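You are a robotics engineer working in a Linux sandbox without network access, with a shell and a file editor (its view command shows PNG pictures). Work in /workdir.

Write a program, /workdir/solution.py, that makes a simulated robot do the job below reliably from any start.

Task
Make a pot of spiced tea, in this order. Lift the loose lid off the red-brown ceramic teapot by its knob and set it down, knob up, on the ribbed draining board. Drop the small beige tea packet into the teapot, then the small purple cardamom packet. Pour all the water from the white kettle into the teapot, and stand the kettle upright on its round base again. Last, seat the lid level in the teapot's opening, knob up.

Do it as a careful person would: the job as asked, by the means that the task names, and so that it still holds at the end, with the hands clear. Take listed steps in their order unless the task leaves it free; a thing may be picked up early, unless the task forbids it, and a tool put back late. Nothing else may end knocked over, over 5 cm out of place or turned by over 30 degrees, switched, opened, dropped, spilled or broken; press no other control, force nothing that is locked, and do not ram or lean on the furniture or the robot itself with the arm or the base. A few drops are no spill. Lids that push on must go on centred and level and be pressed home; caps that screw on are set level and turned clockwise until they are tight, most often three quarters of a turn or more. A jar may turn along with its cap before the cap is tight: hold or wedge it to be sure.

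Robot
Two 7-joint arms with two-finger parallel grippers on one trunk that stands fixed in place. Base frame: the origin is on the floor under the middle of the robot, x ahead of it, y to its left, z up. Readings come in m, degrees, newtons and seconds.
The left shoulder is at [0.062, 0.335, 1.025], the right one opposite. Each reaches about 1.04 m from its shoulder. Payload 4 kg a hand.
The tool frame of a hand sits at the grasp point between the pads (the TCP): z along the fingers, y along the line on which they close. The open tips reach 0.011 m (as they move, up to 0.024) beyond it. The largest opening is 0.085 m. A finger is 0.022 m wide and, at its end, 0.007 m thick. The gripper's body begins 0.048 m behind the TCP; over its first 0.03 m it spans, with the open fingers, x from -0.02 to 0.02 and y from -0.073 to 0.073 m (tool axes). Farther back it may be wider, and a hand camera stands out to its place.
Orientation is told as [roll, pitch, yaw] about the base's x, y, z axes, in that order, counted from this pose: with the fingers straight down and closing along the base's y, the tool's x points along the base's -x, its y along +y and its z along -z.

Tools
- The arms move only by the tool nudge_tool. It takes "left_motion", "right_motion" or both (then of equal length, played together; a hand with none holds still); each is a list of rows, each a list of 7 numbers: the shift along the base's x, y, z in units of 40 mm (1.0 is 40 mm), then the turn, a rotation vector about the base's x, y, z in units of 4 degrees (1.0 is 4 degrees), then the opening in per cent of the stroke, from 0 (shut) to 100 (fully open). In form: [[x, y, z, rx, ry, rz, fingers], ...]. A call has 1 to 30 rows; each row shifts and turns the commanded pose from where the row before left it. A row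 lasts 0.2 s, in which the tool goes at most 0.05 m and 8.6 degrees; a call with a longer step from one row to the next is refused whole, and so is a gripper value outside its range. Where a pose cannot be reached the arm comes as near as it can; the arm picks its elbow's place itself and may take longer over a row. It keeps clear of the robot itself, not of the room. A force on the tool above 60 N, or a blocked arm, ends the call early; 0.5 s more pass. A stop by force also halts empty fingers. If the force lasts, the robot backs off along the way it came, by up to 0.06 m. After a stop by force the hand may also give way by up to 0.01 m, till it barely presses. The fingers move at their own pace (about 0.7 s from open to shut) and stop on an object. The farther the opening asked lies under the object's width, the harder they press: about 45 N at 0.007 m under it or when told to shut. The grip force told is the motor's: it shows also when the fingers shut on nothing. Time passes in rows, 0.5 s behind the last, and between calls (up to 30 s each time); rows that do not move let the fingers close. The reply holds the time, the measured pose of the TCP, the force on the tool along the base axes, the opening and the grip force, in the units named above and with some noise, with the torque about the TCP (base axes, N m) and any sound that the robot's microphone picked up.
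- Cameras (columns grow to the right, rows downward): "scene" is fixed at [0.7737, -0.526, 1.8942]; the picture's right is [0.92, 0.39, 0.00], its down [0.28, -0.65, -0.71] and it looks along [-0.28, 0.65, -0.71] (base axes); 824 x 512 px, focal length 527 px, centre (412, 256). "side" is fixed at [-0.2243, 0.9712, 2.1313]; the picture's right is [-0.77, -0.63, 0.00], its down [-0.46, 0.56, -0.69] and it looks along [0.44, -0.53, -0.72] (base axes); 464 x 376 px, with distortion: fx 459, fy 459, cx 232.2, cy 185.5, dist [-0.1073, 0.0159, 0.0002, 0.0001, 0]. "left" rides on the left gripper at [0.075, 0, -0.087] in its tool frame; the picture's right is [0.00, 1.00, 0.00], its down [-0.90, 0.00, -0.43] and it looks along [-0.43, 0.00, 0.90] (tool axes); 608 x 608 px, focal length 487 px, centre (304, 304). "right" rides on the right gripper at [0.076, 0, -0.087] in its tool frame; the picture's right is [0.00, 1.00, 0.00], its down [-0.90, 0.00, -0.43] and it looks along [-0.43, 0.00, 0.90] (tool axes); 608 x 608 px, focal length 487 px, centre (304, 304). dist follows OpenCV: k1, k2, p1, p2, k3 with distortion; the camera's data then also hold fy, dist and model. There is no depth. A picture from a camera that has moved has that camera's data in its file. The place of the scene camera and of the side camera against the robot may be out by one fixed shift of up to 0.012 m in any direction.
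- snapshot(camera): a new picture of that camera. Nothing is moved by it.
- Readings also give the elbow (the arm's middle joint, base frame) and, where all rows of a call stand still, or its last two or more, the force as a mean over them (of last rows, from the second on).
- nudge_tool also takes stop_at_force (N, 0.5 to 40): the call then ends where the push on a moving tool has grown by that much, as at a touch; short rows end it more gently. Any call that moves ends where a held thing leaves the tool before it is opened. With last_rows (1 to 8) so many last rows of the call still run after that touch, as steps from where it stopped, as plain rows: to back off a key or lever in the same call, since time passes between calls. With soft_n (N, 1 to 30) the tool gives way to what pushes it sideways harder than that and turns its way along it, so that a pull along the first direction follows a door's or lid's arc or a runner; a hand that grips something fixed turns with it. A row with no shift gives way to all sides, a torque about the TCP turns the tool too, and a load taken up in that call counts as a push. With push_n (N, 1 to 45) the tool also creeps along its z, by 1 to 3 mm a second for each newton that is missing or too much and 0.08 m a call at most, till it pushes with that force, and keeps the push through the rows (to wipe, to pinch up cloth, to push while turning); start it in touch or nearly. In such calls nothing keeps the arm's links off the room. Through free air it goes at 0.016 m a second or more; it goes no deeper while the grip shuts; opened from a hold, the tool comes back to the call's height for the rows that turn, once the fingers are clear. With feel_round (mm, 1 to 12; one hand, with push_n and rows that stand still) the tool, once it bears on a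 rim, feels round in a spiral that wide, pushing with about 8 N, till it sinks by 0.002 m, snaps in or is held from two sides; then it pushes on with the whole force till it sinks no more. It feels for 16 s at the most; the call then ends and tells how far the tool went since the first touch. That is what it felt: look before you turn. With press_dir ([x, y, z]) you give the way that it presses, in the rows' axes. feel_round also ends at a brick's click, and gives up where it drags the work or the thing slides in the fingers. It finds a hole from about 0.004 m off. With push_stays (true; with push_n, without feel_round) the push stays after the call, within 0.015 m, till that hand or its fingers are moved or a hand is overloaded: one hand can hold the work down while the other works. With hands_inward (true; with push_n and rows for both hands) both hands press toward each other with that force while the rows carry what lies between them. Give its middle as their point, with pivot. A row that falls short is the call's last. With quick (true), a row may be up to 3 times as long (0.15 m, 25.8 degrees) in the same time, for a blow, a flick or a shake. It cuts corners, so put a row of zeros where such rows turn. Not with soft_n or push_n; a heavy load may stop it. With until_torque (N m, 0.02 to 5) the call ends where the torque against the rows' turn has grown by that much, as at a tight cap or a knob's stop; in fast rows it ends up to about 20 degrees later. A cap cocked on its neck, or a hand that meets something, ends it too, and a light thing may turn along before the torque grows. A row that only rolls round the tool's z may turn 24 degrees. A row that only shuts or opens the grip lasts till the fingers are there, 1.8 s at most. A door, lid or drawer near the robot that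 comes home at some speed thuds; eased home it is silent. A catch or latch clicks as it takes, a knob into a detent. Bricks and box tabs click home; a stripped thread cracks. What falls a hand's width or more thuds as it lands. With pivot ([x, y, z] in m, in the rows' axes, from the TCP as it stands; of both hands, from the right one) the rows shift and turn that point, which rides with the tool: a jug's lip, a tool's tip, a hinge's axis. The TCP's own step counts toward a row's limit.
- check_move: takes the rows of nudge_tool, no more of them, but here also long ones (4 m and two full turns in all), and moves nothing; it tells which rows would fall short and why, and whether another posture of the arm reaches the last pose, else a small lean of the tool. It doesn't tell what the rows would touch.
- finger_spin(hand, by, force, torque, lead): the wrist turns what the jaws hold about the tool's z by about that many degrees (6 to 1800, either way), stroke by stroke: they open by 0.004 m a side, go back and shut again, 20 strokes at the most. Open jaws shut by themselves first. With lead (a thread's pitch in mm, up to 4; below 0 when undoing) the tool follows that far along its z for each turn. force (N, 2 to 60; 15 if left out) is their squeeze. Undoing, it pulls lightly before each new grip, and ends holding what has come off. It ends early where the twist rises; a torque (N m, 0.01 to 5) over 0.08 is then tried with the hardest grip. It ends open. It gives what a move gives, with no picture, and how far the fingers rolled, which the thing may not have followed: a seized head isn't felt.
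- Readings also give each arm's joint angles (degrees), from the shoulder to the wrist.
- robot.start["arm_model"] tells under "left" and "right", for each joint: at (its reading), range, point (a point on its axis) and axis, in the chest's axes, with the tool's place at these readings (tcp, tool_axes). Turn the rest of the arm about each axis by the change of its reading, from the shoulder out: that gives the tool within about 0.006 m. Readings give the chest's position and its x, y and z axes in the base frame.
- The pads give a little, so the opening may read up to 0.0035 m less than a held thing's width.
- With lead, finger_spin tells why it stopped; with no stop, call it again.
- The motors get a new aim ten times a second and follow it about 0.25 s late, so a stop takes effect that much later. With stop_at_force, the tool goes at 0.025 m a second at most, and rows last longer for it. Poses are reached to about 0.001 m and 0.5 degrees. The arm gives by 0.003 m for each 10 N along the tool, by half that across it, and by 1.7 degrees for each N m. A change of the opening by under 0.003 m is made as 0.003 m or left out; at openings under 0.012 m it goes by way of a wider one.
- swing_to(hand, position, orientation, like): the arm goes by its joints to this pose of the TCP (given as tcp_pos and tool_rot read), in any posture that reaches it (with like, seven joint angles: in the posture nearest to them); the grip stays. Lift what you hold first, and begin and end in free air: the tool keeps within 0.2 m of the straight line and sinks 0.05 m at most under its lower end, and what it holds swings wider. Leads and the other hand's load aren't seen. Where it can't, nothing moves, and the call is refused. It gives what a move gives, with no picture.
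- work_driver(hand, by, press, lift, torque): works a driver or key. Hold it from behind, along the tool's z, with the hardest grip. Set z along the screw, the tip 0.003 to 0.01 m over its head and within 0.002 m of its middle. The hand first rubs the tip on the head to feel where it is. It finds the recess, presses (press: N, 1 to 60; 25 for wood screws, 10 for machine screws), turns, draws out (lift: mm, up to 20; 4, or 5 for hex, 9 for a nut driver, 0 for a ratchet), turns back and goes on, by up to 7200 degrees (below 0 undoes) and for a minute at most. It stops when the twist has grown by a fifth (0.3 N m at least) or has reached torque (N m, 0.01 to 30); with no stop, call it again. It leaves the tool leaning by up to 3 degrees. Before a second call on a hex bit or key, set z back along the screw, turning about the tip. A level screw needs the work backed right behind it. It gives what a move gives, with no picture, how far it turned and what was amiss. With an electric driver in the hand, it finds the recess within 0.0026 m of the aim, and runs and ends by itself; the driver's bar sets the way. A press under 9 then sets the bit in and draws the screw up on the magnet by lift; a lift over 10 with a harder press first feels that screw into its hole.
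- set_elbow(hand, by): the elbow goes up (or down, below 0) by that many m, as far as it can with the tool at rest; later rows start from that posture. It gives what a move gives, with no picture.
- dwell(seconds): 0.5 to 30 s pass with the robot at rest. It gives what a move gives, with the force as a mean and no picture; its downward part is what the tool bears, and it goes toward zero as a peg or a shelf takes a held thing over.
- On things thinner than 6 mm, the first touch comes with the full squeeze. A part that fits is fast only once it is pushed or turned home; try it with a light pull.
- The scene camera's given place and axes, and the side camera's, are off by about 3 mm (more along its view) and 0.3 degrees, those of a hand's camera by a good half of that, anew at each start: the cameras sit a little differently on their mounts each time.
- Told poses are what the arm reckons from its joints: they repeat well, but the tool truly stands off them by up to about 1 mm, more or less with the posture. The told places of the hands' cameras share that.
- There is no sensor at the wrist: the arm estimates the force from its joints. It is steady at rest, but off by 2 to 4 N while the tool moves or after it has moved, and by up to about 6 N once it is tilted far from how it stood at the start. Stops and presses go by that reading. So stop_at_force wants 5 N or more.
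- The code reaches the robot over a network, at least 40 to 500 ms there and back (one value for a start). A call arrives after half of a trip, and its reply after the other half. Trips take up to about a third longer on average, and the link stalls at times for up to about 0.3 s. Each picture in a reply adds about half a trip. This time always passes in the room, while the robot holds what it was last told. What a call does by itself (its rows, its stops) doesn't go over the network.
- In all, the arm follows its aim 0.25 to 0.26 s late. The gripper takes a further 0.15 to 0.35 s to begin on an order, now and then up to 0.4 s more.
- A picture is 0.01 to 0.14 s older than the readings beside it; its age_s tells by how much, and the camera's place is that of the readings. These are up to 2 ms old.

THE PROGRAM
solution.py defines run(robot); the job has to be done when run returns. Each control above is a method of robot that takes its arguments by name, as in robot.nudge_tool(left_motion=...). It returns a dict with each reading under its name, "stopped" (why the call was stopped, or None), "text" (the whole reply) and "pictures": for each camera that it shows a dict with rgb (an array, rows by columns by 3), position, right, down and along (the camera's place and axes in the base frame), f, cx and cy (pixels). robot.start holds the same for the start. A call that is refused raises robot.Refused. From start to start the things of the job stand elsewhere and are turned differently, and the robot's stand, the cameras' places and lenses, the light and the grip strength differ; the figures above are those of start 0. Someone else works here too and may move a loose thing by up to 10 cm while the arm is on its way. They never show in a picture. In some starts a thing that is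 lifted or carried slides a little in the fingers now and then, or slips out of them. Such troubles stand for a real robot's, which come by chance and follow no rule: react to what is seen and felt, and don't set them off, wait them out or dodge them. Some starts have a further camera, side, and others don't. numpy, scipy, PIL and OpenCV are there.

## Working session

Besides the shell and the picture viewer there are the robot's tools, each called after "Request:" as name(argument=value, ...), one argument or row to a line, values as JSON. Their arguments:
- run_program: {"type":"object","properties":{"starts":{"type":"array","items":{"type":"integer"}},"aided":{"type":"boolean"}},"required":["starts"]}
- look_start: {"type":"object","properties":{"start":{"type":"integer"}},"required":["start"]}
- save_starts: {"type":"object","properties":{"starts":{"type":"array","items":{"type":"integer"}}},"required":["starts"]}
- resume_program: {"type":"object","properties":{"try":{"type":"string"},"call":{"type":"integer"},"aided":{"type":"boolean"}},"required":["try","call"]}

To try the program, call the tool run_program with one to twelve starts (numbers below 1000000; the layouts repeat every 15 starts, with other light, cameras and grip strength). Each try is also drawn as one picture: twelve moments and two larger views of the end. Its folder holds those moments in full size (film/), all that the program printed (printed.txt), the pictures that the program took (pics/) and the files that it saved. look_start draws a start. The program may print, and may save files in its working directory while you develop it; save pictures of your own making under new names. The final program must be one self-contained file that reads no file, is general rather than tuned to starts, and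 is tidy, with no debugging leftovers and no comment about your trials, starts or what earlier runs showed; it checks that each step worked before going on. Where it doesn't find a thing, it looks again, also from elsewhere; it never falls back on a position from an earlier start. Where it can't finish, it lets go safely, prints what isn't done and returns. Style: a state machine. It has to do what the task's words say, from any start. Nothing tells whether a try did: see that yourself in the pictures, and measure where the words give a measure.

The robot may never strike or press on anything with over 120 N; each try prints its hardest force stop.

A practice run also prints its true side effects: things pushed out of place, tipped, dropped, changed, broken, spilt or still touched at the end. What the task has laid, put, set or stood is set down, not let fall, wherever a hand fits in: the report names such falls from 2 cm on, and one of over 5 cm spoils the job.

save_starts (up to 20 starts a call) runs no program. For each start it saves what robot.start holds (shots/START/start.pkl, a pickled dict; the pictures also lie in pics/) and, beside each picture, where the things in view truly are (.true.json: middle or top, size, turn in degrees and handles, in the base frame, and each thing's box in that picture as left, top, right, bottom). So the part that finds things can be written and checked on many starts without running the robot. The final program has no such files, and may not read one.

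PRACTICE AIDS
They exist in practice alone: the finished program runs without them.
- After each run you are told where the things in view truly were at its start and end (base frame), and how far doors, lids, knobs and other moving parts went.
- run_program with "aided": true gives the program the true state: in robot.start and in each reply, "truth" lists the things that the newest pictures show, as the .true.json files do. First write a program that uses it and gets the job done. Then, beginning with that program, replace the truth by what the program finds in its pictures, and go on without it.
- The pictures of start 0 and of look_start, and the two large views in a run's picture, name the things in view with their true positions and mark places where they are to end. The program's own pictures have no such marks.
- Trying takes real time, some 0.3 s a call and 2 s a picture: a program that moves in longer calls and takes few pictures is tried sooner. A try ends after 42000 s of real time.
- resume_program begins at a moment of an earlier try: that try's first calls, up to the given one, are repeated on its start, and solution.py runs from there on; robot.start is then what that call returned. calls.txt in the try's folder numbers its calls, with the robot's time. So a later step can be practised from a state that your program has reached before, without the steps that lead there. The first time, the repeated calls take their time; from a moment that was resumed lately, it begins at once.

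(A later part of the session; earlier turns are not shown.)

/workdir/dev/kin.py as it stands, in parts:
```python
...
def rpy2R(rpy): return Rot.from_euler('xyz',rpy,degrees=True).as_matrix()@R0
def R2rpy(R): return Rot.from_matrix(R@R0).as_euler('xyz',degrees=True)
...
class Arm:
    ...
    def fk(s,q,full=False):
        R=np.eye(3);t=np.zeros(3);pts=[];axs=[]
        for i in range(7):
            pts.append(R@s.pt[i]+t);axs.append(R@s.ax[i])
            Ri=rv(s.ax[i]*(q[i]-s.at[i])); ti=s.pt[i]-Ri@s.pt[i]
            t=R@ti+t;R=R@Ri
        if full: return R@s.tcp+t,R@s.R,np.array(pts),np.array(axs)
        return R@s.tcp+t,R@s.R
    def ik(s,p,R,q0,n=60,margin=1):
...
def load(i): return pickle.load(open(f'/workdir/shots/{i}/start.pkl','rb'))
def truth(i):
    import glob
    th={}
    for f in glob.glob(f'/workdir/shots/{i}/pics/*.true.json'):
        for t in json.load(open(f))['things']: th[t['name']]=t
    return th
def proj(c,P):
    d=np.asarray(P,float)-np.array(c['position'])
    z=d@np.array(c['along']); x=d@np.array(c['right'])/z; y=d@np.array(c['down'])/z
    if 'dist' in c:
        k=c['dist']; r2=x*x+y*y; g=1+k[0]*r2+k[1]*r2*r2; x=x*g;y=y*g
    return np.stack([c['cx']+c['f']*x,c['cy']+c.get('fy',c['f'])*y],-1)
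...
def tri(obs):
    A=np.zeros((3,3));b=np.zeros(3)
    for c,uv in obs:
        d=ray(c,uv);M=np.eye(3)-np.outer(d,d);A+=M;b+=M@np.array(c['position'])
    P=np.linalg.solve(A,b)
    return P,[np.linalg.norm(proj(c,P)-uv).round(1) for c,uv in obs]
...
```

```bash
cd /workdir; cat > t1.py <<'E'
import sys; sys.path.insert(0,'dev')
from kin import *
np.set_printoptions(precision=3,suppress=True)
def cam(i,n='scene'):
    c=dict(load(i)['pictures'][n]); o=np.array(truth(i)['draining board']['top'])-[.5,.085,.918]
    c['position']=c['position']-o; return c
a,b=cam(6),cam(1)
for n,pa,pb in [('cupb L',(745,148),(277,838)),('cupb R',(1004,212),(266,568)),('door L',(738,115),(270,790))]:
    print(n,*tri([(a,np.array(pa)/2),(b,np.array(pb)/2)]))
CAM=np.array([.075,0,-.087]); CR=np.array([[0,1,0],[-.9022,0,-.4315],[-.4315,0,.9022]]).T
def lookpose(c,t,up):
    al=np.array(t,float)-c; al/=np.linalg.norm(al); dn=np.array([0,0,-up],float); dn-=al*(dn@al); dn/=np.linalg.norm(dn)
    Rc=np.c_[np.cross(dn,al),dn,al]; R=Rc@CR.T; R=Rot.from_matrix(R).as_matrix()
    return np.array(c)-R@CAM,R
s=load(0);A=Arm(s);q=np.array(s['left_joint angles'])
K=(.69,.61,1.03)
for c,t,up in [((.40,.47,1.20),K,-1),((.45,.47,1.13),K,-1),((.42,.56,1.14),K,-1),((.52,.36,1.20),K,-1),((.55,.30,1.22),K,-1),((.5,.45,1.30),K,1),((.58,.40,1.30),K,1),((.66,.36,1.28),K,1),((.55,.5,1.22),K,1),((.6,.45,1.2),K,1),((.6,.46,1.14),K,1)]:
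    p,R=lookpose(c,t,up)
    q0=q.copy()
    if up>0: q0[6]=0
    qq,e=A.ik(p,R,q0,200); P,_,pts,_=A.fk(qq,True)
    print(c,up,'tcp',p,'rpy',R2rpy(R).round(0),'e %.4f'%e,qq.round(0),'wrist',pts[5],'cup %.3f'%(pts[5][:2]@[.548,.836]-.768))
E
python3 t1.py
```

```text
cupb L [0.354 0.733 1.342] [np.float64(1.7), np.float64(4.8)]
cupb R [0.622 0.625 1.27 ] [np.float64(20.4), np.float64(40.3)]
door L [0.347 0.727 1.386] [np.float64(1.4), np.float64(4.1)]
(0.4, 0.47, 1.2) -1 tcp [0.501 0.519 1.175] rpy [ -0. -37.  26.] e 0.0000 [ 11.  -4.  30.  97.   7.  50. 172.] wrist [0.335 0.439 1.423] cup -0.218
(0.45, 0.47, 1.13) -1 tcp [0.549 0.528 1.121] rpy [ -0. -45.  30.] e 0.0000 [  3.   2.  20. 108.  18.  28. 154.] wrist [0.361 0.418 1.341] cup -0.220
(0.42, 0.56, 1.14) -1 tcp [0.532 0.581 1.127] rpy [ -0. -43.  10.] e 0.0000 [ 74. -29.  84. 103.  34.  39. 172.] wrist [0.326 0.543 1.355] cup -0.135
(0.52, 0.36, 1.2) -1 tcp [0.583 0.452 1.172] rpy [ -0. -35.  56.] e 0.0000 [  9.  15.   8.  76.  29.  71. 117.] wrist [0.483 0.305 1.425] cup -0.248
(0.55, 0.3, 1.22) -1 tcp [0.596 0.402 1.192] rpy [  0. -35.  66.] e 0.0000 [ 14.  22.   4.  62.  32.  86. 105.] wrist [0.522 0.239 1.445] cup -0.282
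(0.5, 0.45, 1.3) 1 tcp [0.54  0.484 1.198] rpy [   0.   68. -140.] e 0.0000 [ -22.   -3.  -27.  117.   83.   41. -103.] wrist [0.321 0.299 1.313] cup -0.342
(0.58, 0.4, 1.3) 1 tcp [0.603 0.445 1.197] rpy [  -0.   67. -118.] e 0.0000 [   9.   20.  -13.   90.   74.   78. -106.] wrist [0.472 0.193 1.319] cup -0.349
(0.66, 0.36, 1.28) 1 tcp [0.667 0.417 1.181] rpy [  0.  71. -97.] e 0.0000 [  18.   45.   -3.   53.   71.  100. -102.] wrist [0.632 0.127 1.283] cup -0.315
(0.55, 0.5, 1.22) 1 tcp [0.592 0.533 1.119] rpy [   0.   69. -142.] e 0.0000 [ -19.   11.  -17.  121.  115.   38. -131.] wrist [0.366 0.355 1.231] cup -0.271
(0.6, 0.45, 1.2) 1 tcp [0.63  0.503 1.103] rpy [   0.   73. -119.] e 0.0000 [   5.   28.   -9.  103.   90.   69. -127.] wrist [0.485 0.245 1.194] cup -0.297
(0.6, 0.46, 1.14) 1 tcp [0.64  0.527 1.055] rpy [  -0.   83. -121.] e 0.0000 [  -1.   39.  -14.  109.  108.   80. -146.] wrist [0.482 0.263 1.091] cup -0.284
```

```bash
cd /workdir; cat > dev/mv.py <<'E'
CAM=np.array([.075,0,-.087]); CR=np.array([[0,1,0],[-.9022,0,-.4315],[-.4315,0,.9022]]).T
def lookpose(c,t,up):
    al=np.array(t,float)-c; al/=np.linalg.norm(al); dn=np.array([0,0,-up],float); dn-=al*(dn@al); dn/=np.linalg.norm(dn)
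    Rc=np.c_[np.cross(dn,al),dn,al]; R=Rc@CR.T; R=Rot.from_matrix(R).as_matrix()
    return np.array(c)-R@CAM,R
np.set_printoptions(precision=4,suppress=True,linewidth=200)
class M:
    def __init__(s,robot,hand='left'):
        s.r=robot;s.h=hand;s.last=robot.start;s.op=min(100,robot.start[hand+'_width']/.00085);s.n=0
    @property
    def p(s): return np.array(s.last[s.h+'_tcp_pos'])
    @property
    def R(s): return rpy2R(s.last[s.h+'_tool_rot'])
    @property
    def q(s): return np.array(s.last[s.h+'_joint angles'])
    def show(s,tag=''):
        l=s.last;h=s.h
        print(tag,'t',l['time_s'],'p',l[h+'_tcp_pos'],l[h+'_tool_rot'],'F',l[h+'_contact_force'],'T',l[h+'_wrist_torque'],'w',l[h+'_width'],l[h+'_grip_force'],'q',l[h+'_joint angles'],'stop',l['stopped'],list(l.get('pictures',{})),[k for k in l if 'sound' in k or 'hear' in k],flush=True)
    def rows(s,rows,tag='',**kw):
        for i in range(0,len(rows),30):
            s.last=s.r.nudge_tool(**{s.h+'_motion':[list(map(float,r)) for r in rows[i:i+30]]},**kw); s.show(tag)
            if s.last['stopped']: break
        return s.last
    def go(s,p=None,R=None,op=None,v=.035,w=7,tag='',**kw):
        p=s.p if p is None else np.array(p,float); R=s.R if R is None else R
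        if op is not None: s.op=op
        d=p-s.p; r=Rot.from_matrix(R@s.R.T).as_rotvec(degrees=True)
        n=int(max(1,np.ceil(np.linalg.norm(d)/v),np.ceil(np.linalg.norm(r)/w)))
        return s.rows([[*(d/n/.04),*(r/n/4),s.op]]*n,tag,**kw)
    def grip(s,op,n=1,tag='grip'):
        s.op=op; return s.rows([[0,0,0,0,0,0,op]]*n,tag)
    def snap(s,cam,name):
        r=s.r.snapshot(camera=cam); c=r['pictures'][cam]
        pickle.dump(dict(c,reply={k:v for k,v in r.items() if k!='pictures'}),open(f'{name}.pkl','wb'))
        return c
E
cat > build.sh <<'E'
#!/bin/bash
cat dev/kin.py dev/mv.py $1 > solution.py
E
chmod +x build.sh
cat > e1.py <<'E'
def run(robot):
    import os; print(os.getcwd(), os.listdir('.'))
    m=M(robot);K=(.69,.61,1.03)
    print(robot.start.get('truth'))
    for i,(c,t,up) in enumerate([((.40,.47,1.20),K,-1),((.45,.47,1.13),K,-1),((.42,.56,1.14),K,-1),((.52,.36,1.20),K,-1),((.55,.30,1.22),K,-1)]):
        p,R=lookpose(c,t,up); m.go(p,R,tag=f'a{i}'); 
        if i==0: print(m.last['text'], list(m.last))
        m.snap('left',f'a{i}')
    m.go((.5,.3,1.25),rpy2R((0,0,66)))
    m.go((.5,.3,1.25),rpy2R((0,0,160)))
    m.go((.5,.3,1.25),rpy2R((0,0,230)))
    for i,(c,t,up) in enumerate([((.58,.40,1.30),K,1),((.66,.36,1.28),K,1),((.5,.45,1.30),K,1),((.55,.5,1.22),K,1)]):
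        p,R=lookpose(c,t,up); m.go(p,R,tag=f'b{i}'); m.snap('left',f'b{i}'); 
    m.snap('scene','s0');m.snap('side','s1')
E
./build.sh e1.py
```

```text
(no output)
```

Request:
run_program(
  starts=[0],
  aided=true,
)

```text
start 0: the program ran to its end; ended at 34 s after 23 calls; force stops 0; side effects: none; picture: runs/002_start0/film.png
truly, at the start (base frame, m): teapot lid middle [0.396, 0.494, 1.039], turned 90.0 degrees; draining board top [0.5, 0.085, 0.918], turned 0.0 degrees; assam packet middle [0.426, 0.003, 0.925], turned 58.0 degrees; teapot middle [0.396, 0.49, 0.969], turned 90.0 degrees; cardamom packet middle [0.372, 0.168, 0.925], turned -114.0 degrees; kettle middle [0.69, 0.623, 1.024], turned -60.0 degrees; tap spout middle [0.636, -0.211, 1.179], turned to 0.0 degrees (shut 0.0, open 72.0); cold tap middle [0.713, -0.285, 0.966], turned to 0.0 degrees (shut 0.0, open 80.0); hot tap middle [0.713, -0.155, 0.966], turned to 0.0 degrees (shut 0.0, open 80.0); sink plug middle [0.68, -0.11, 0.933], turned 0.0 degrees
truly, at the end (base frame, m): teapot lid middle [0.396, 0.494, 1.039], turned 90.0 degrees; draining board top [0.5, 0.085, 0.918], turned 0.0 degrees; assam packet middle [0.426, 0.003, 0.925], turned 58.0 degrees; teapot middle [0.396, 0.49, 0.969], turned 90.0 degrees; cardamom packet middle [0.372, 0.168, 0.925], turned -114.0 degrees; kettle middle [0.69, 0.623, 1.024], turned -60.0 degrees; kettle lid middle [0.677, 0.648, 1.125], turned to -0.0 degrees (shut 0.0, open 82.0); kettle switch middle [0.618, 0.554, 0.948], turned to 0.0 degrees (shut 0.0, open 14.0); toaster middle [0.705, 0.367, 0.995], turned 0.0 degrees; toaster lever middle [0.705, 0.339, 1.032], slid to -0.0 (shut 0.0, open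 0.068); kettle base middle [0.674, 0.651, 0.921], turned -60.0 degrees; corner socket second switch middle [0.832, 0.53, 1.241], turned to 20.0 degrees (shut 0.0, open 20.0); corner socket third switch middle [0.832, 0.462, 1.241], turned to 20.0 degrees (shut 0.0, open 20.0); sugar caddy lid middle [0.692, 0.796, 1.04], turned -33.0 degrees; tap spout middle [0.636, -0.211, 1.179], turned to 0.0 degrees (shut 0.0, open 72.0); kettle cord middle [0.802, 0.386, 0.971]
truly, parts that move: tap spout turns from 0 (shut) to 72 (open) degrees: 0 at the start, 0 to 0 on the way, 0 at the end; cold tap turns from 0 (shut) to 80 (open) degrees: 0 at the start, 0 to 0 on the way, 0 at the end; hot tap turns from 0 (shut) to 80 (open) degrees: 0 at the start, 0 to 0 on the way, 0 at the end; kettle lid turns from 0 (shut) to 82 (open) degrees: -0 at the start, -0 to -0 on the way, -0 at the end; kettle switch turns from 0 (shut) to 14 (open) degrees: 0 at the start, 0 to 0 on the way, 0 at the end; toaster lever slides from 0 (shut) to 68 (open) mm: -0 at the start, -0 to -0 on the way, -0 at the end; corner socket second switch turns from 0 (shut) to 20 (open) degrees: 20 at the start, 20 to 20 on the way, 20 at the end; corner socket third switch turns from 0 (shut) to 20 (open) degrees: 20 at the start, 20 to 20 on the way, 20 at the end
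979, 1.4079]
left joints allow a turn about the tool's z of: [0.0, -350.0]
chest position: [-0.0, -0.0001, 1.0249]
chest axes: [[1.0, 0.0, 0.0], [0.0, 1.0, 0.0], [0.0, 0.0, 1.0]] ['stopped', 'text', 'time_s', 'left_tcp_pos', 'left_tool_rot', 'left_contact_force', 'left_wrist_torque', 'left_width', 'left_grip_force', 'left_joint angles', 'left_elbow', 'right_tcp_pos', 'right_tool_rot', 'right_contact_force', 'right_wrist_torque', 'right_width', 'right_grip_force', 'right_joint angles', 'right_elbow', "left joints allow a turn about the tool's z of", 'chest position', 'chest axes', 'truth', 'pictures']
a1 t 4.6 p [0.5492, 0.5276, 1.1207] [0.4, -44.6, 30.0] F [0.0, -2.4, 0.3] T [0.09, -0.01, 0.14] w 0.0851 0.0 q [4.7, 1.9, 22.0, 107.6, 18.8, 28.1, 153.6] stop None [] []
a2 t 10.3 p [0.5313, 0.5805, 1.1262] [-0.5, -43.0, 10.8] F [-1.2, -1.8, 0.5] T [0.15, -0.09, 0.05] w 0.0851 0.0 q [-96.3, 42.7, -104.0, 100.1, 59.0, 52.2, 152.7] stop None [] []
a3 t 12.8 p [0.5827, 0.452, 1.172] [-0.1, -34.9, 55.8] F [-0.5, -0.8, 0.2] T [-0.04, 0.15, 0.1] w 0.0851 0.0 q [-35.9, 26.0, -64.4, 74.6, 57.7, 87.1, 99.7] stop None [] []
a4 t 14.2 p [0.5962, 0.4026, 1.1926] [0.3, -35.3, 65.7] F [-2.0, -0.6, 1.5] T [0.02, -0.2, 0.01] w 0.0851 0.0 q [-17.2, 31.0, -56.6, 60.6, 61.8, 101.9, 90.9] stop None [] []
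 t 17.6 p [0.4996, 0.299, 1.2499] [-0.2, 0.1, 65.7] F [0.0, -1.7, -0.4] T [0.32, -0.01, 0.04] w 0.0851 0.0 q [0.2, 22.9, -7.8, 39.5, 3.3, 117.6, 108.4] stop None [] []
 t 21.3 p [0.5, 0.3013, 1.249] [0.2, 0.0, 160.3] F [0.3, -2.6, 0.7] T [0.27, 0.13, 0.08] w 0.0851 0.2 q [3.9, 22.7, 1.0, 39.7, -0.6, 117.7, 16.4] stop None [] []
 t 24.2 p [0.5, 0.2996, 1.2497] [0.2, 0.0, -130.3] F [0.4, -0.9, -0.9] T [0.01, 0.05, 0.01] w 0.0851 0.0 q [3.8, 22.5, 0.3, 39.9, -0.3, 117.3, -53.4] stop None [] []
b0 t 27.0 p [0.6037, 0.4449, 1.1976] [0.2, 66.5, -117.1] F [-3.4, -1.5, 0.0] T [-0.02, -0.03, -0.36] w 0.0851 0.0 q [26.4, 19.1, 11.4, 89.9, 66.8, 71.3, -102.8] stop None [] []
b1 t 28.7 p [0.6655, 0.4174, 1.1809] [-0.4, 71.0, -96.9] F [-3.7, 0.9, 0.9] T [-0.31, 0.0, -0.33] w 0.0851 0.0 q [25.9, 44.9, 15.6, 53.4, 59.2, 94.1, -98.8] stop None [] []
b2 t 31.2 p [0.5407, 0.4826, 1.1964] [-0.1, 68.1, -140.4] F [0.5, -2.4, 1.0] T [-0.07, 0.22, 0.11] w 0.0851 0.0 q [22.4, -3.7, 14.9, 118.6, 84.9, 43.6, -103.7] stop None [] []
b3 t 33.2 p [0.5926, 0.5343, 1.1194] [0.3, 68.6, -141.3] F [-1.9, -1.3, 0.8] T [-0.03, 0.2, -0.07] w 0.0851 0.1 q [13.1, 9.7, 20.6, 122.0, 116.4, 30.8, -136.1] stop None [] []
```

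```bash
cd /workdir; ls -R runs/002_start0; head -c 5000 runs/002_start0/printed.txt; cat runs/002_start0/calls.txt | cut -c1-200
```

```text
runs/002_start0:
a0.pkl
a1.pkl
a2.pkl
a3.pkl
a4.pkl
b0.pkl
b1.pkl
b2.pkl
b3.pkl
calls.txt
film
film.png
pics
printed.txt
s0.pkl
s1.pkl
solution.py

runs/002_start0/film:
00_0s.png
01_10s.png
02_10s.png
03_18s.png
04_18s.png
05_24s.png
06_24s.png
07_31s.png
08_31s.png
09_34s.png
10_34s.png
11_34s.png

runs/002_start0/pics:
000_left.json
000_left.png
000_right.json
000_right.png
000_scene.json
000_scene.png
000_side.json
000_side.png
002_left.json
002_left.png
004_left.json
004_left.png
007_left.json
007_left.png
009_left.json
009_left.png
011_left.json
011_left.png
018_left.json
018_left.png
020_left.json
020_left.png
023_left.json
023_left.png
025_left.json
025_left.png
026_scene.json
026_scene.png
027_side.json
027_side.png
/workdir/runs/002_start0 ['.link', 'solution.py', 'printed.txt', 'pics']
[{'name': 'teapot lid', 'centre': [0.396, 0.494, 1.039], 'size': [0.086, 0.086, 0.04], 'yaw': 90.0, 'tilt': 0, 'foot_top_z': [1.019, 1.059], 'handles': [[0.396, 0.494, 1.055]]}, {'name': 'draining board', 'top': [0.5, 0.085, 0.918], 'size': [0.38, 0.33], 'yaw': 0.0}, {'name': 'assam packet', 'centre': [0.426, 0.003, 0.925], 'size': [0.05, 0.058, 0.014], 'yaw': 58.0, 'tilt': 0, 'foot_top_z': [0.918, 0.932]}, {'name': 'teapot', 'centre': [0.396, 0.49, 0.969], 'size': [0.253, 0.14, 0.119], 'yaw': 90.0, 'tilt': 0, 'foot_top_z': [0.91, 1.029], 'handles': [[0.395, 0.611, 0.978]]}, {'name': 'cardamom packet', 'centre': [0.372, 0.168, 0.925], 'size': [0.05, 0.058, 0.014], 'yaw': -114.0, 'tilt': 0, 'foot_top_z': [0.918, 0.932]}, {'name': 'kettle', 'centre': [0.69, 0.623, 1.024], 'size': [0.219, 0.156, 0.196], 'yaw': -60.0, 'tilt': 0, 'foot_top_z':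 [0.926, 1.122], 'handles': [[0.737, 0.542, 1.039]]}, {'name': 'tap spout', 'centre': [0.636, -0.211, 1.179], 'handles': [[0.619, -0.208, 1.255]], 'moves': 'turns', 'axis': [0.0, 0.0, 1.0], 'pivot': [0.713, -0.22, 0.996], 'now': 0.0, 'shut_open': [0.0, 72.0]}, {'name': 'cold tap', 'centre': [0.713, -0.285, 0.966], 'handles': [[0.713, -0.291, 1.025]], 'moves': 'turns', 'axis': [0.0, -1.0, 0.0], 'pivot': [0.713, -0.271, 0.96], 'now': 0.0, 'shut_open': [0.0, 80.0]}, {'name': 'hot tap', 'centre': [0.713, -0.155, 0.966], 'handles': [[0.713, -0.149, 1.025]], 'moves': 'turns', 'axis': [0.0, -1.0, 0.0], 'pivot': [0.713, -0.169, 0.96], 'now': 0.0, 'shut_open': [0.0, 80.0]}, {'name': 'sink plug', 'centre': [0.68, -0.11, 0.933], 'size': [0.06, 0.06, 0.03], 'yaw': 0.0, 'tilt': 0, 'foot_top_z': [0.918, 0.948]}]
a0 t 2.9 p [0.5012, 0.5183, 1.1754] [-0.1, -36.4, 25.9] F [-0.5, -1.7, 0.5] T [0.11, 0.06, 0.14] w 0.0851 0.1 q [4.1, -3.3, 24.3, 96.8, 5.8, 50.1, 172.4] stop None [] []
time_s: 2.9
left_tcp_pos: [0.5012, 0.5183, 1.1754]
left_tool_rot: [-0.1, -36.4, 25.9]
left_contact_force: [-0.5, -1.7, 0.5]
left_wrist_torque: [0.11, 0.06, 0.14]
left_width: 0.0851
left_grip_force: 0.1
left_joint angles: [4.1, -3.3, 24.3, 96.8, 5.8, 50.1, 172.4]
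left_elbow: [0.0389, 0.337, 1.4449]
right_tcp_pos: [0.3734, -0.3355, 1.1295]
right_tool_rot: [0.0, 0.0, 0.0]
right_contact_force: [0.8, 0.8, 1.1]
right_wrist_torque: [-0.04, -0.12, -0.09]
right_width: 0.0851
right_grip_force: 0.1
right_joint angles: [-70.4, 25.2, -101.7, 89.8, 24.8, 95.1, 149.8]
right_elbow: [0.1059, -0.4979, 1.4079]
left joints allow a turn about the tool's z of: [0.0, -350.0]
chest position: [-0.0, -0.0001, 1.0249]
chest axes: [[1.0, 0.0, 0.0], [0.0, 1.0, 0.0], [0.0, 0.0, 1.0]] ['stopped', 'text', 'time_s', 'left_tcp_pos', 'left_tool_rot', 'left_contact_force', 'left_wrist_torque', 'left_width', 'left_grip_force', 'left_joint angles', 'left_elbow', 'right_tcp_pos', 'right_tool_rot', 'right_contact_force', 'right_wrist_torque', 'right_width', 'right_grip_force', 'right_joint angles', 'right_elbow', "left joints allow a turn about the tool's z of", 'chest position', 'chest axes', 'truth', 'pictures']
a1 t 4.6 p [0.5492, 0.5276, 1.1207] [0.4, -44.6, 30.0] F [0.0, -2.4, 0.3] T [0.09, -0.01, 0.14] w 0.0851 0.0 q [4.7, 1.9, 22.0, 107.6, 18.8, 28.1, 153.6] stop None [] []
a2 t 10.3 p [0.5313, 0.5805, 1.1262] [-0.5, -43.0, 10.8] F [-1.2, -1.8, 0.5] T [0.15, -0.09, 0.05] w 0.0851 0.0 q [-96.3, 42.7, -104.0, 100.1, 59.0, 52.2, 152.7] stop None [] []
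a3 t 12.8 p [0.5827, 0.452, 1.172] [-0.1, -34.9, 55.8] F [-0.5, -0.8, 0.2] T [-0.04, 0.15, 0.1] w 0.0851 0.0 q [-35.9, 26.0, -64.4, 74.6, 57.7, 87.1, 99.7] stop None [] []
a4 t 14.2 p [0.5962, 0.4026, 1.1926] [0.3, -35.3, 65.7] F [-2.0, -0.6, 1.5] T [0.02, -0.2, 0.01] w 0.0851 0.0 q [-17.2, 31.0, -56.6, 60.6, 61.8, 101.9, 90.9] stop None [] []
 t 17.6 p [0.4996, 0.299, 1.2499] [-0.2, 0.1, 65.7] F [0.0, -1.7, -0.4] T [0.32, -0.01, 0.04] w 0.0851 0.0 q [0.2, 22.9, -7.8, 39.5, 3.3, 117.6, 108.4] stop None [] []
 t 21.3 p [0.5, 0.3013, 1.249] [0.2, 0.0, 160.3] F [0.3, -2.6, 0.7] T [0.27, 0.13, 0.08] w 0.0851 0.2 q [3.9, 22.7, 1.0, 39.7, -0.6, 117.7, 16.4] stop None [] []
 t 24.2 p [0.5, 0.2996, 1.2497] [0.2, 0.0, -130.3] F [0.4, -0.9, -0.9] T [0.01, 0.05, 0.01] w 0.0851 0.0 q [3.8, 22.5, 0.3, 39.9, -0.3, 117.3, -53.4] stop None [] []
b0 t 27.0 p [0.6037, 0.4449, 1.1976] [0.2, 66.5, -117.1] F [-3.4, -1.5, 0.0] T [-0.02, -0.03, -0.36] w 0.0851 0.0 q [26.4, 19.1, 11.4, 89.9, 66.8, 71.3, -102.8] stop None [] []
b1 t 28.7 p [0.6655, 0.4174, 1.1809] [-0.4, 71.0, -96.9] F [-3.7, 0.9, 0.9] T [-0.31, 0.0, -0.33] w 0.0851 0.0 q [25.9, 44.9, 15.6, 53.4, 59.2, 94.1, -98.8] stop None [] []
b2 t 31.2 p [0.5407, 0.4826, 1.1964] [-0.1, 68.1, -140.4] F [0.5, -2.4, 1.0] T [-0.07, 0.22, 0.11] w 0.0851 0.0 q [22.4, -3.7, 14.9, 118.6, 84.9, 43.6, -103.7] stop None [] []
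b3 t 33.2 p [0.5926, 0.5343, 1.1194] [0.3, 68.6, -141.3] F [-1.9, -1.3, 0.8] T [-0.03, 0.2, -0.07] w 0.0851 0.1 q [13.1, 9.7, 20.6, 122.0, 116.4, 30.8, -136.1] stop None [] []
1 2.9 s nudge_tool
2 3.1 s snapshot
3 4.6 s nudge_tool
4 4.8 s snapshot
5 10.3 s nudge_tool
6 10.5 s snapshot
7 12.8 s nudge_tool
8 13.0 s snapshot
9 14.2 s nudge_tool
10 14.5 s snapshot
11 17.6 s nudge_tool
12 21.3 s nudge_tool
13 24.2 s nudge_tool
14 27.0 s nudge_tool
15 27.2 s snapshot
16 28.7 s nudge_tool
17 28.9 s snapshot
18 31.2 s nudge_tool
19 31.4 s snapshot
20 33.2 s nudge_tool
21 33.5 s snapshot
22 33.8 s snapshot
23 34.2 s snapshot
```

```bash
cd /workdir; cat > dev/mont.py <<'E'
import sys,pickle,numpy as np
from PIL import Image,ImageDraw
def img(f): return Image.fromarray(pickle.load(open(f,'rb'))['rgb']) if f.endswith('.pkl') else Image.open(f).convert('RGB')
def mont(files,out,n=3,sz=None):
    ims=[img(f) if isinstance(f,str) else (Image.fromarray(f) if isinstance(f,np.ndarray) else f) for f in files]
    if sz: ims=[i.resize((sz,int(i.height*sz/i.width)),Image.LANCZOS) for i in ims]
    w=max(i.width for i in ims);h=max(i.height for i in ims)
    W=Image.new('RGB',(w*min(n,len(ims)),h*((len(ims)+n-1)//n)))
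    for k,i in enumerate(ims):
        W.paste(i,(k%n*w,k//n*h))
        if isinstance(files[k],str): ImageDraw.Draw(W).text((k%n*w+3,k//n*h+3),files[k].split('/')[-1],fill=(255,255,0))
    W.save(out)
if __name__=='__main__': mont(sys.argv[3:],'/workdir/v/m.png',int(sys.argv[1]),int(sys.argv[2]) or None)
E
python3 dev/mont.py 3 0 runs/002_start0/[ab]?.pkl
```

```text
(no output)
```

View /workdir/v/m.png

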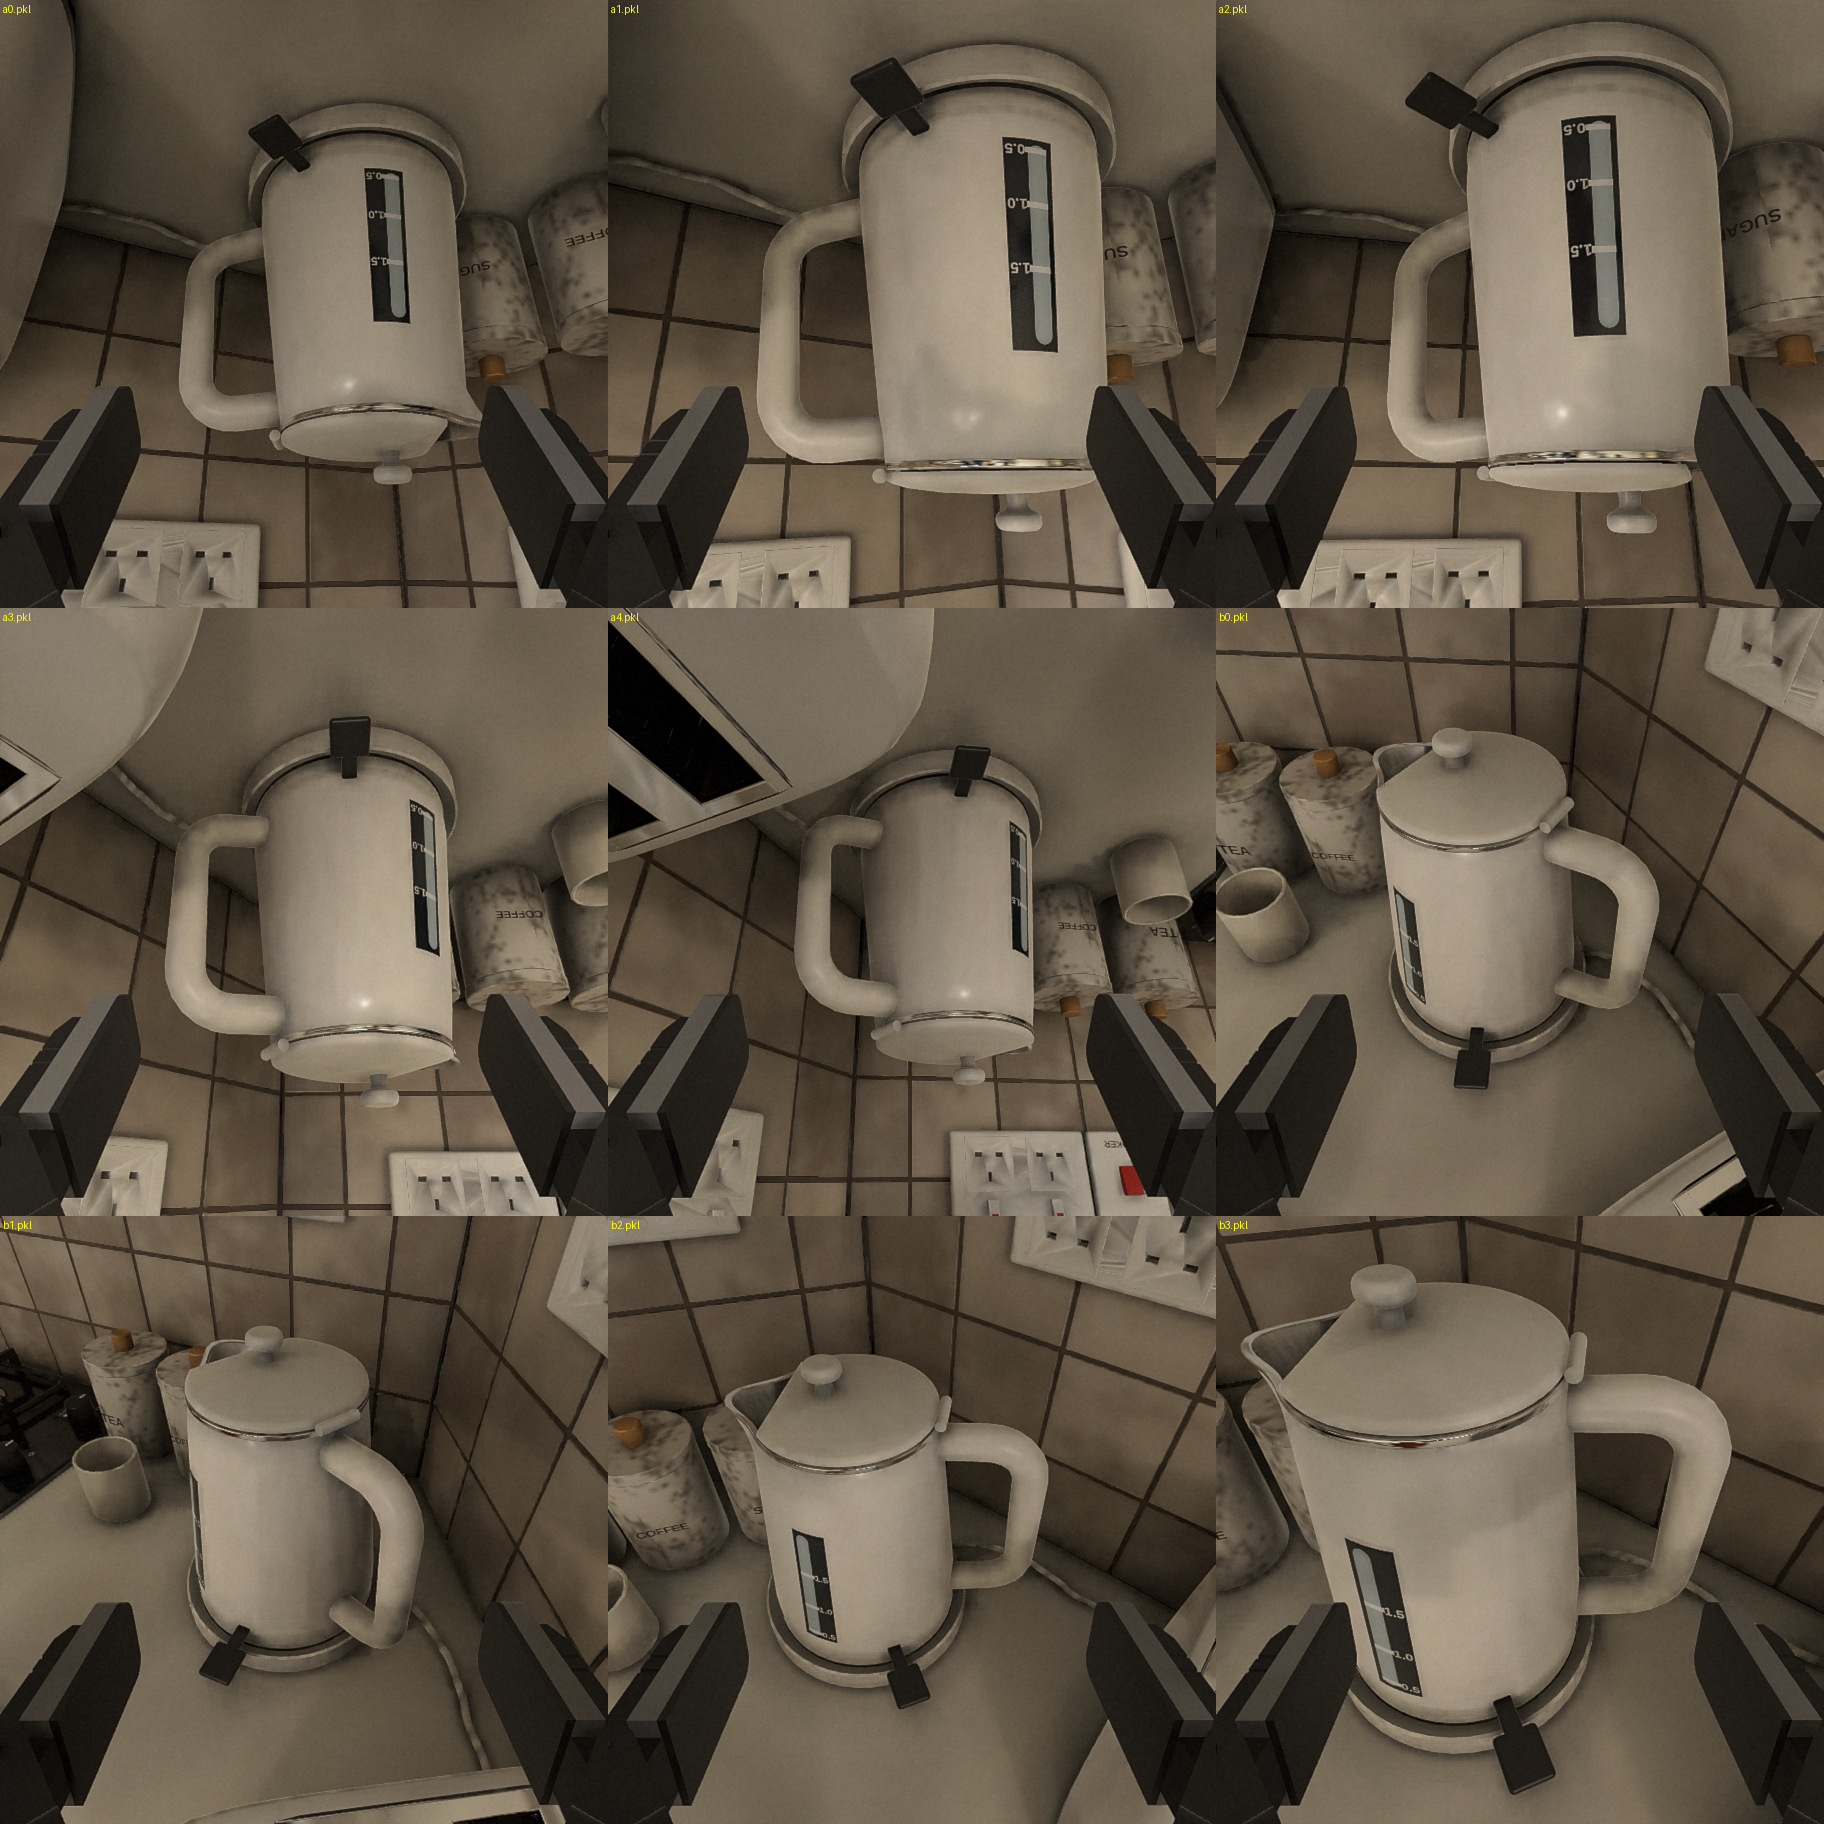

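```bash
cd /workdir; cat > dev/rect.py <<'E'
import cv2,numpy as np,pickle
from kin import *
def L(f): return pickle.load(open(f,'rb'))
def rectify(c,O,U,V,ur,vr,res=.0003,grid=.01,gain=1):
    u=np.arange(ur[0],ur[1],res);v=np.arange(vr[1],vr[0],-res)
    P=np.array(O)+u[None,:,None]*np.array(U)+v[:,None,None]*np.array(V)
    uv=(proj(c,P)-.5).astype(np.float32)
    im=cv2.remap(c['rgb'],uv[...,0],uv[...,1],cv2.INTER_CUBIC)
    im=np.clip(im*float(gain),0,255).astype(np.uint8)
    if grid:
        o=im.copy()
        for k in range(int(np.ceil(ur[0]/grid)),int(ur[1]/grid)+1):
            x=int(round((k*grid-ur[0])/res)); cv2.line(o,(x,0),(x,len(v)),(0,255,255) if k%5 else (255,255,0),1)
        for k in range(int(np.ceil(vr[0]/grid)),int(vr[1]/grid)+1):
            y=int(round((vr[1]-k*grid)/res)); cv2.line(o,(0,y),(len(u),y),(0,255,255) if k%5 else (255,255,0),1)
        im=cv2.addWeighted(im,.75,o,.25,0)
        for k in range(int(np.ceil(ur[0]/grid)),int(ur[1]/grid)+1):
            if k%2==0: cv2.putText(im,'%d'%round(k*grid*1000),(int((k*grid-ur[0])/res),12),0,.4,(255,255,0))
        for k in range(int(np.ceil(vr[0]/grid)),int(vr[1]/grid)+1):
            if k%2==0: cv2.putText(im,'%d'%round(k*grid*1000),(0,int((vr[1]-k*grid)/res)),0,.4,(255,255,0))
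    return im
E
cat > t1.py <<'E'
import sys; sys.path.insert(0,'dev')
from rect import *; from mont import mont
U=np.array([.5,-.866,0]);O=(.674,.651,.926)
mont([rectify(L(f'runs/002_start0/{n}.pkl'),O,U,(0,0,1),(-.11,.16),(-.04,.24),gain=1.3) for n in ('a0','a1','b2','b3')],'v/m.png',2)
E
python3 t1.py
```

```text
(no output)
```

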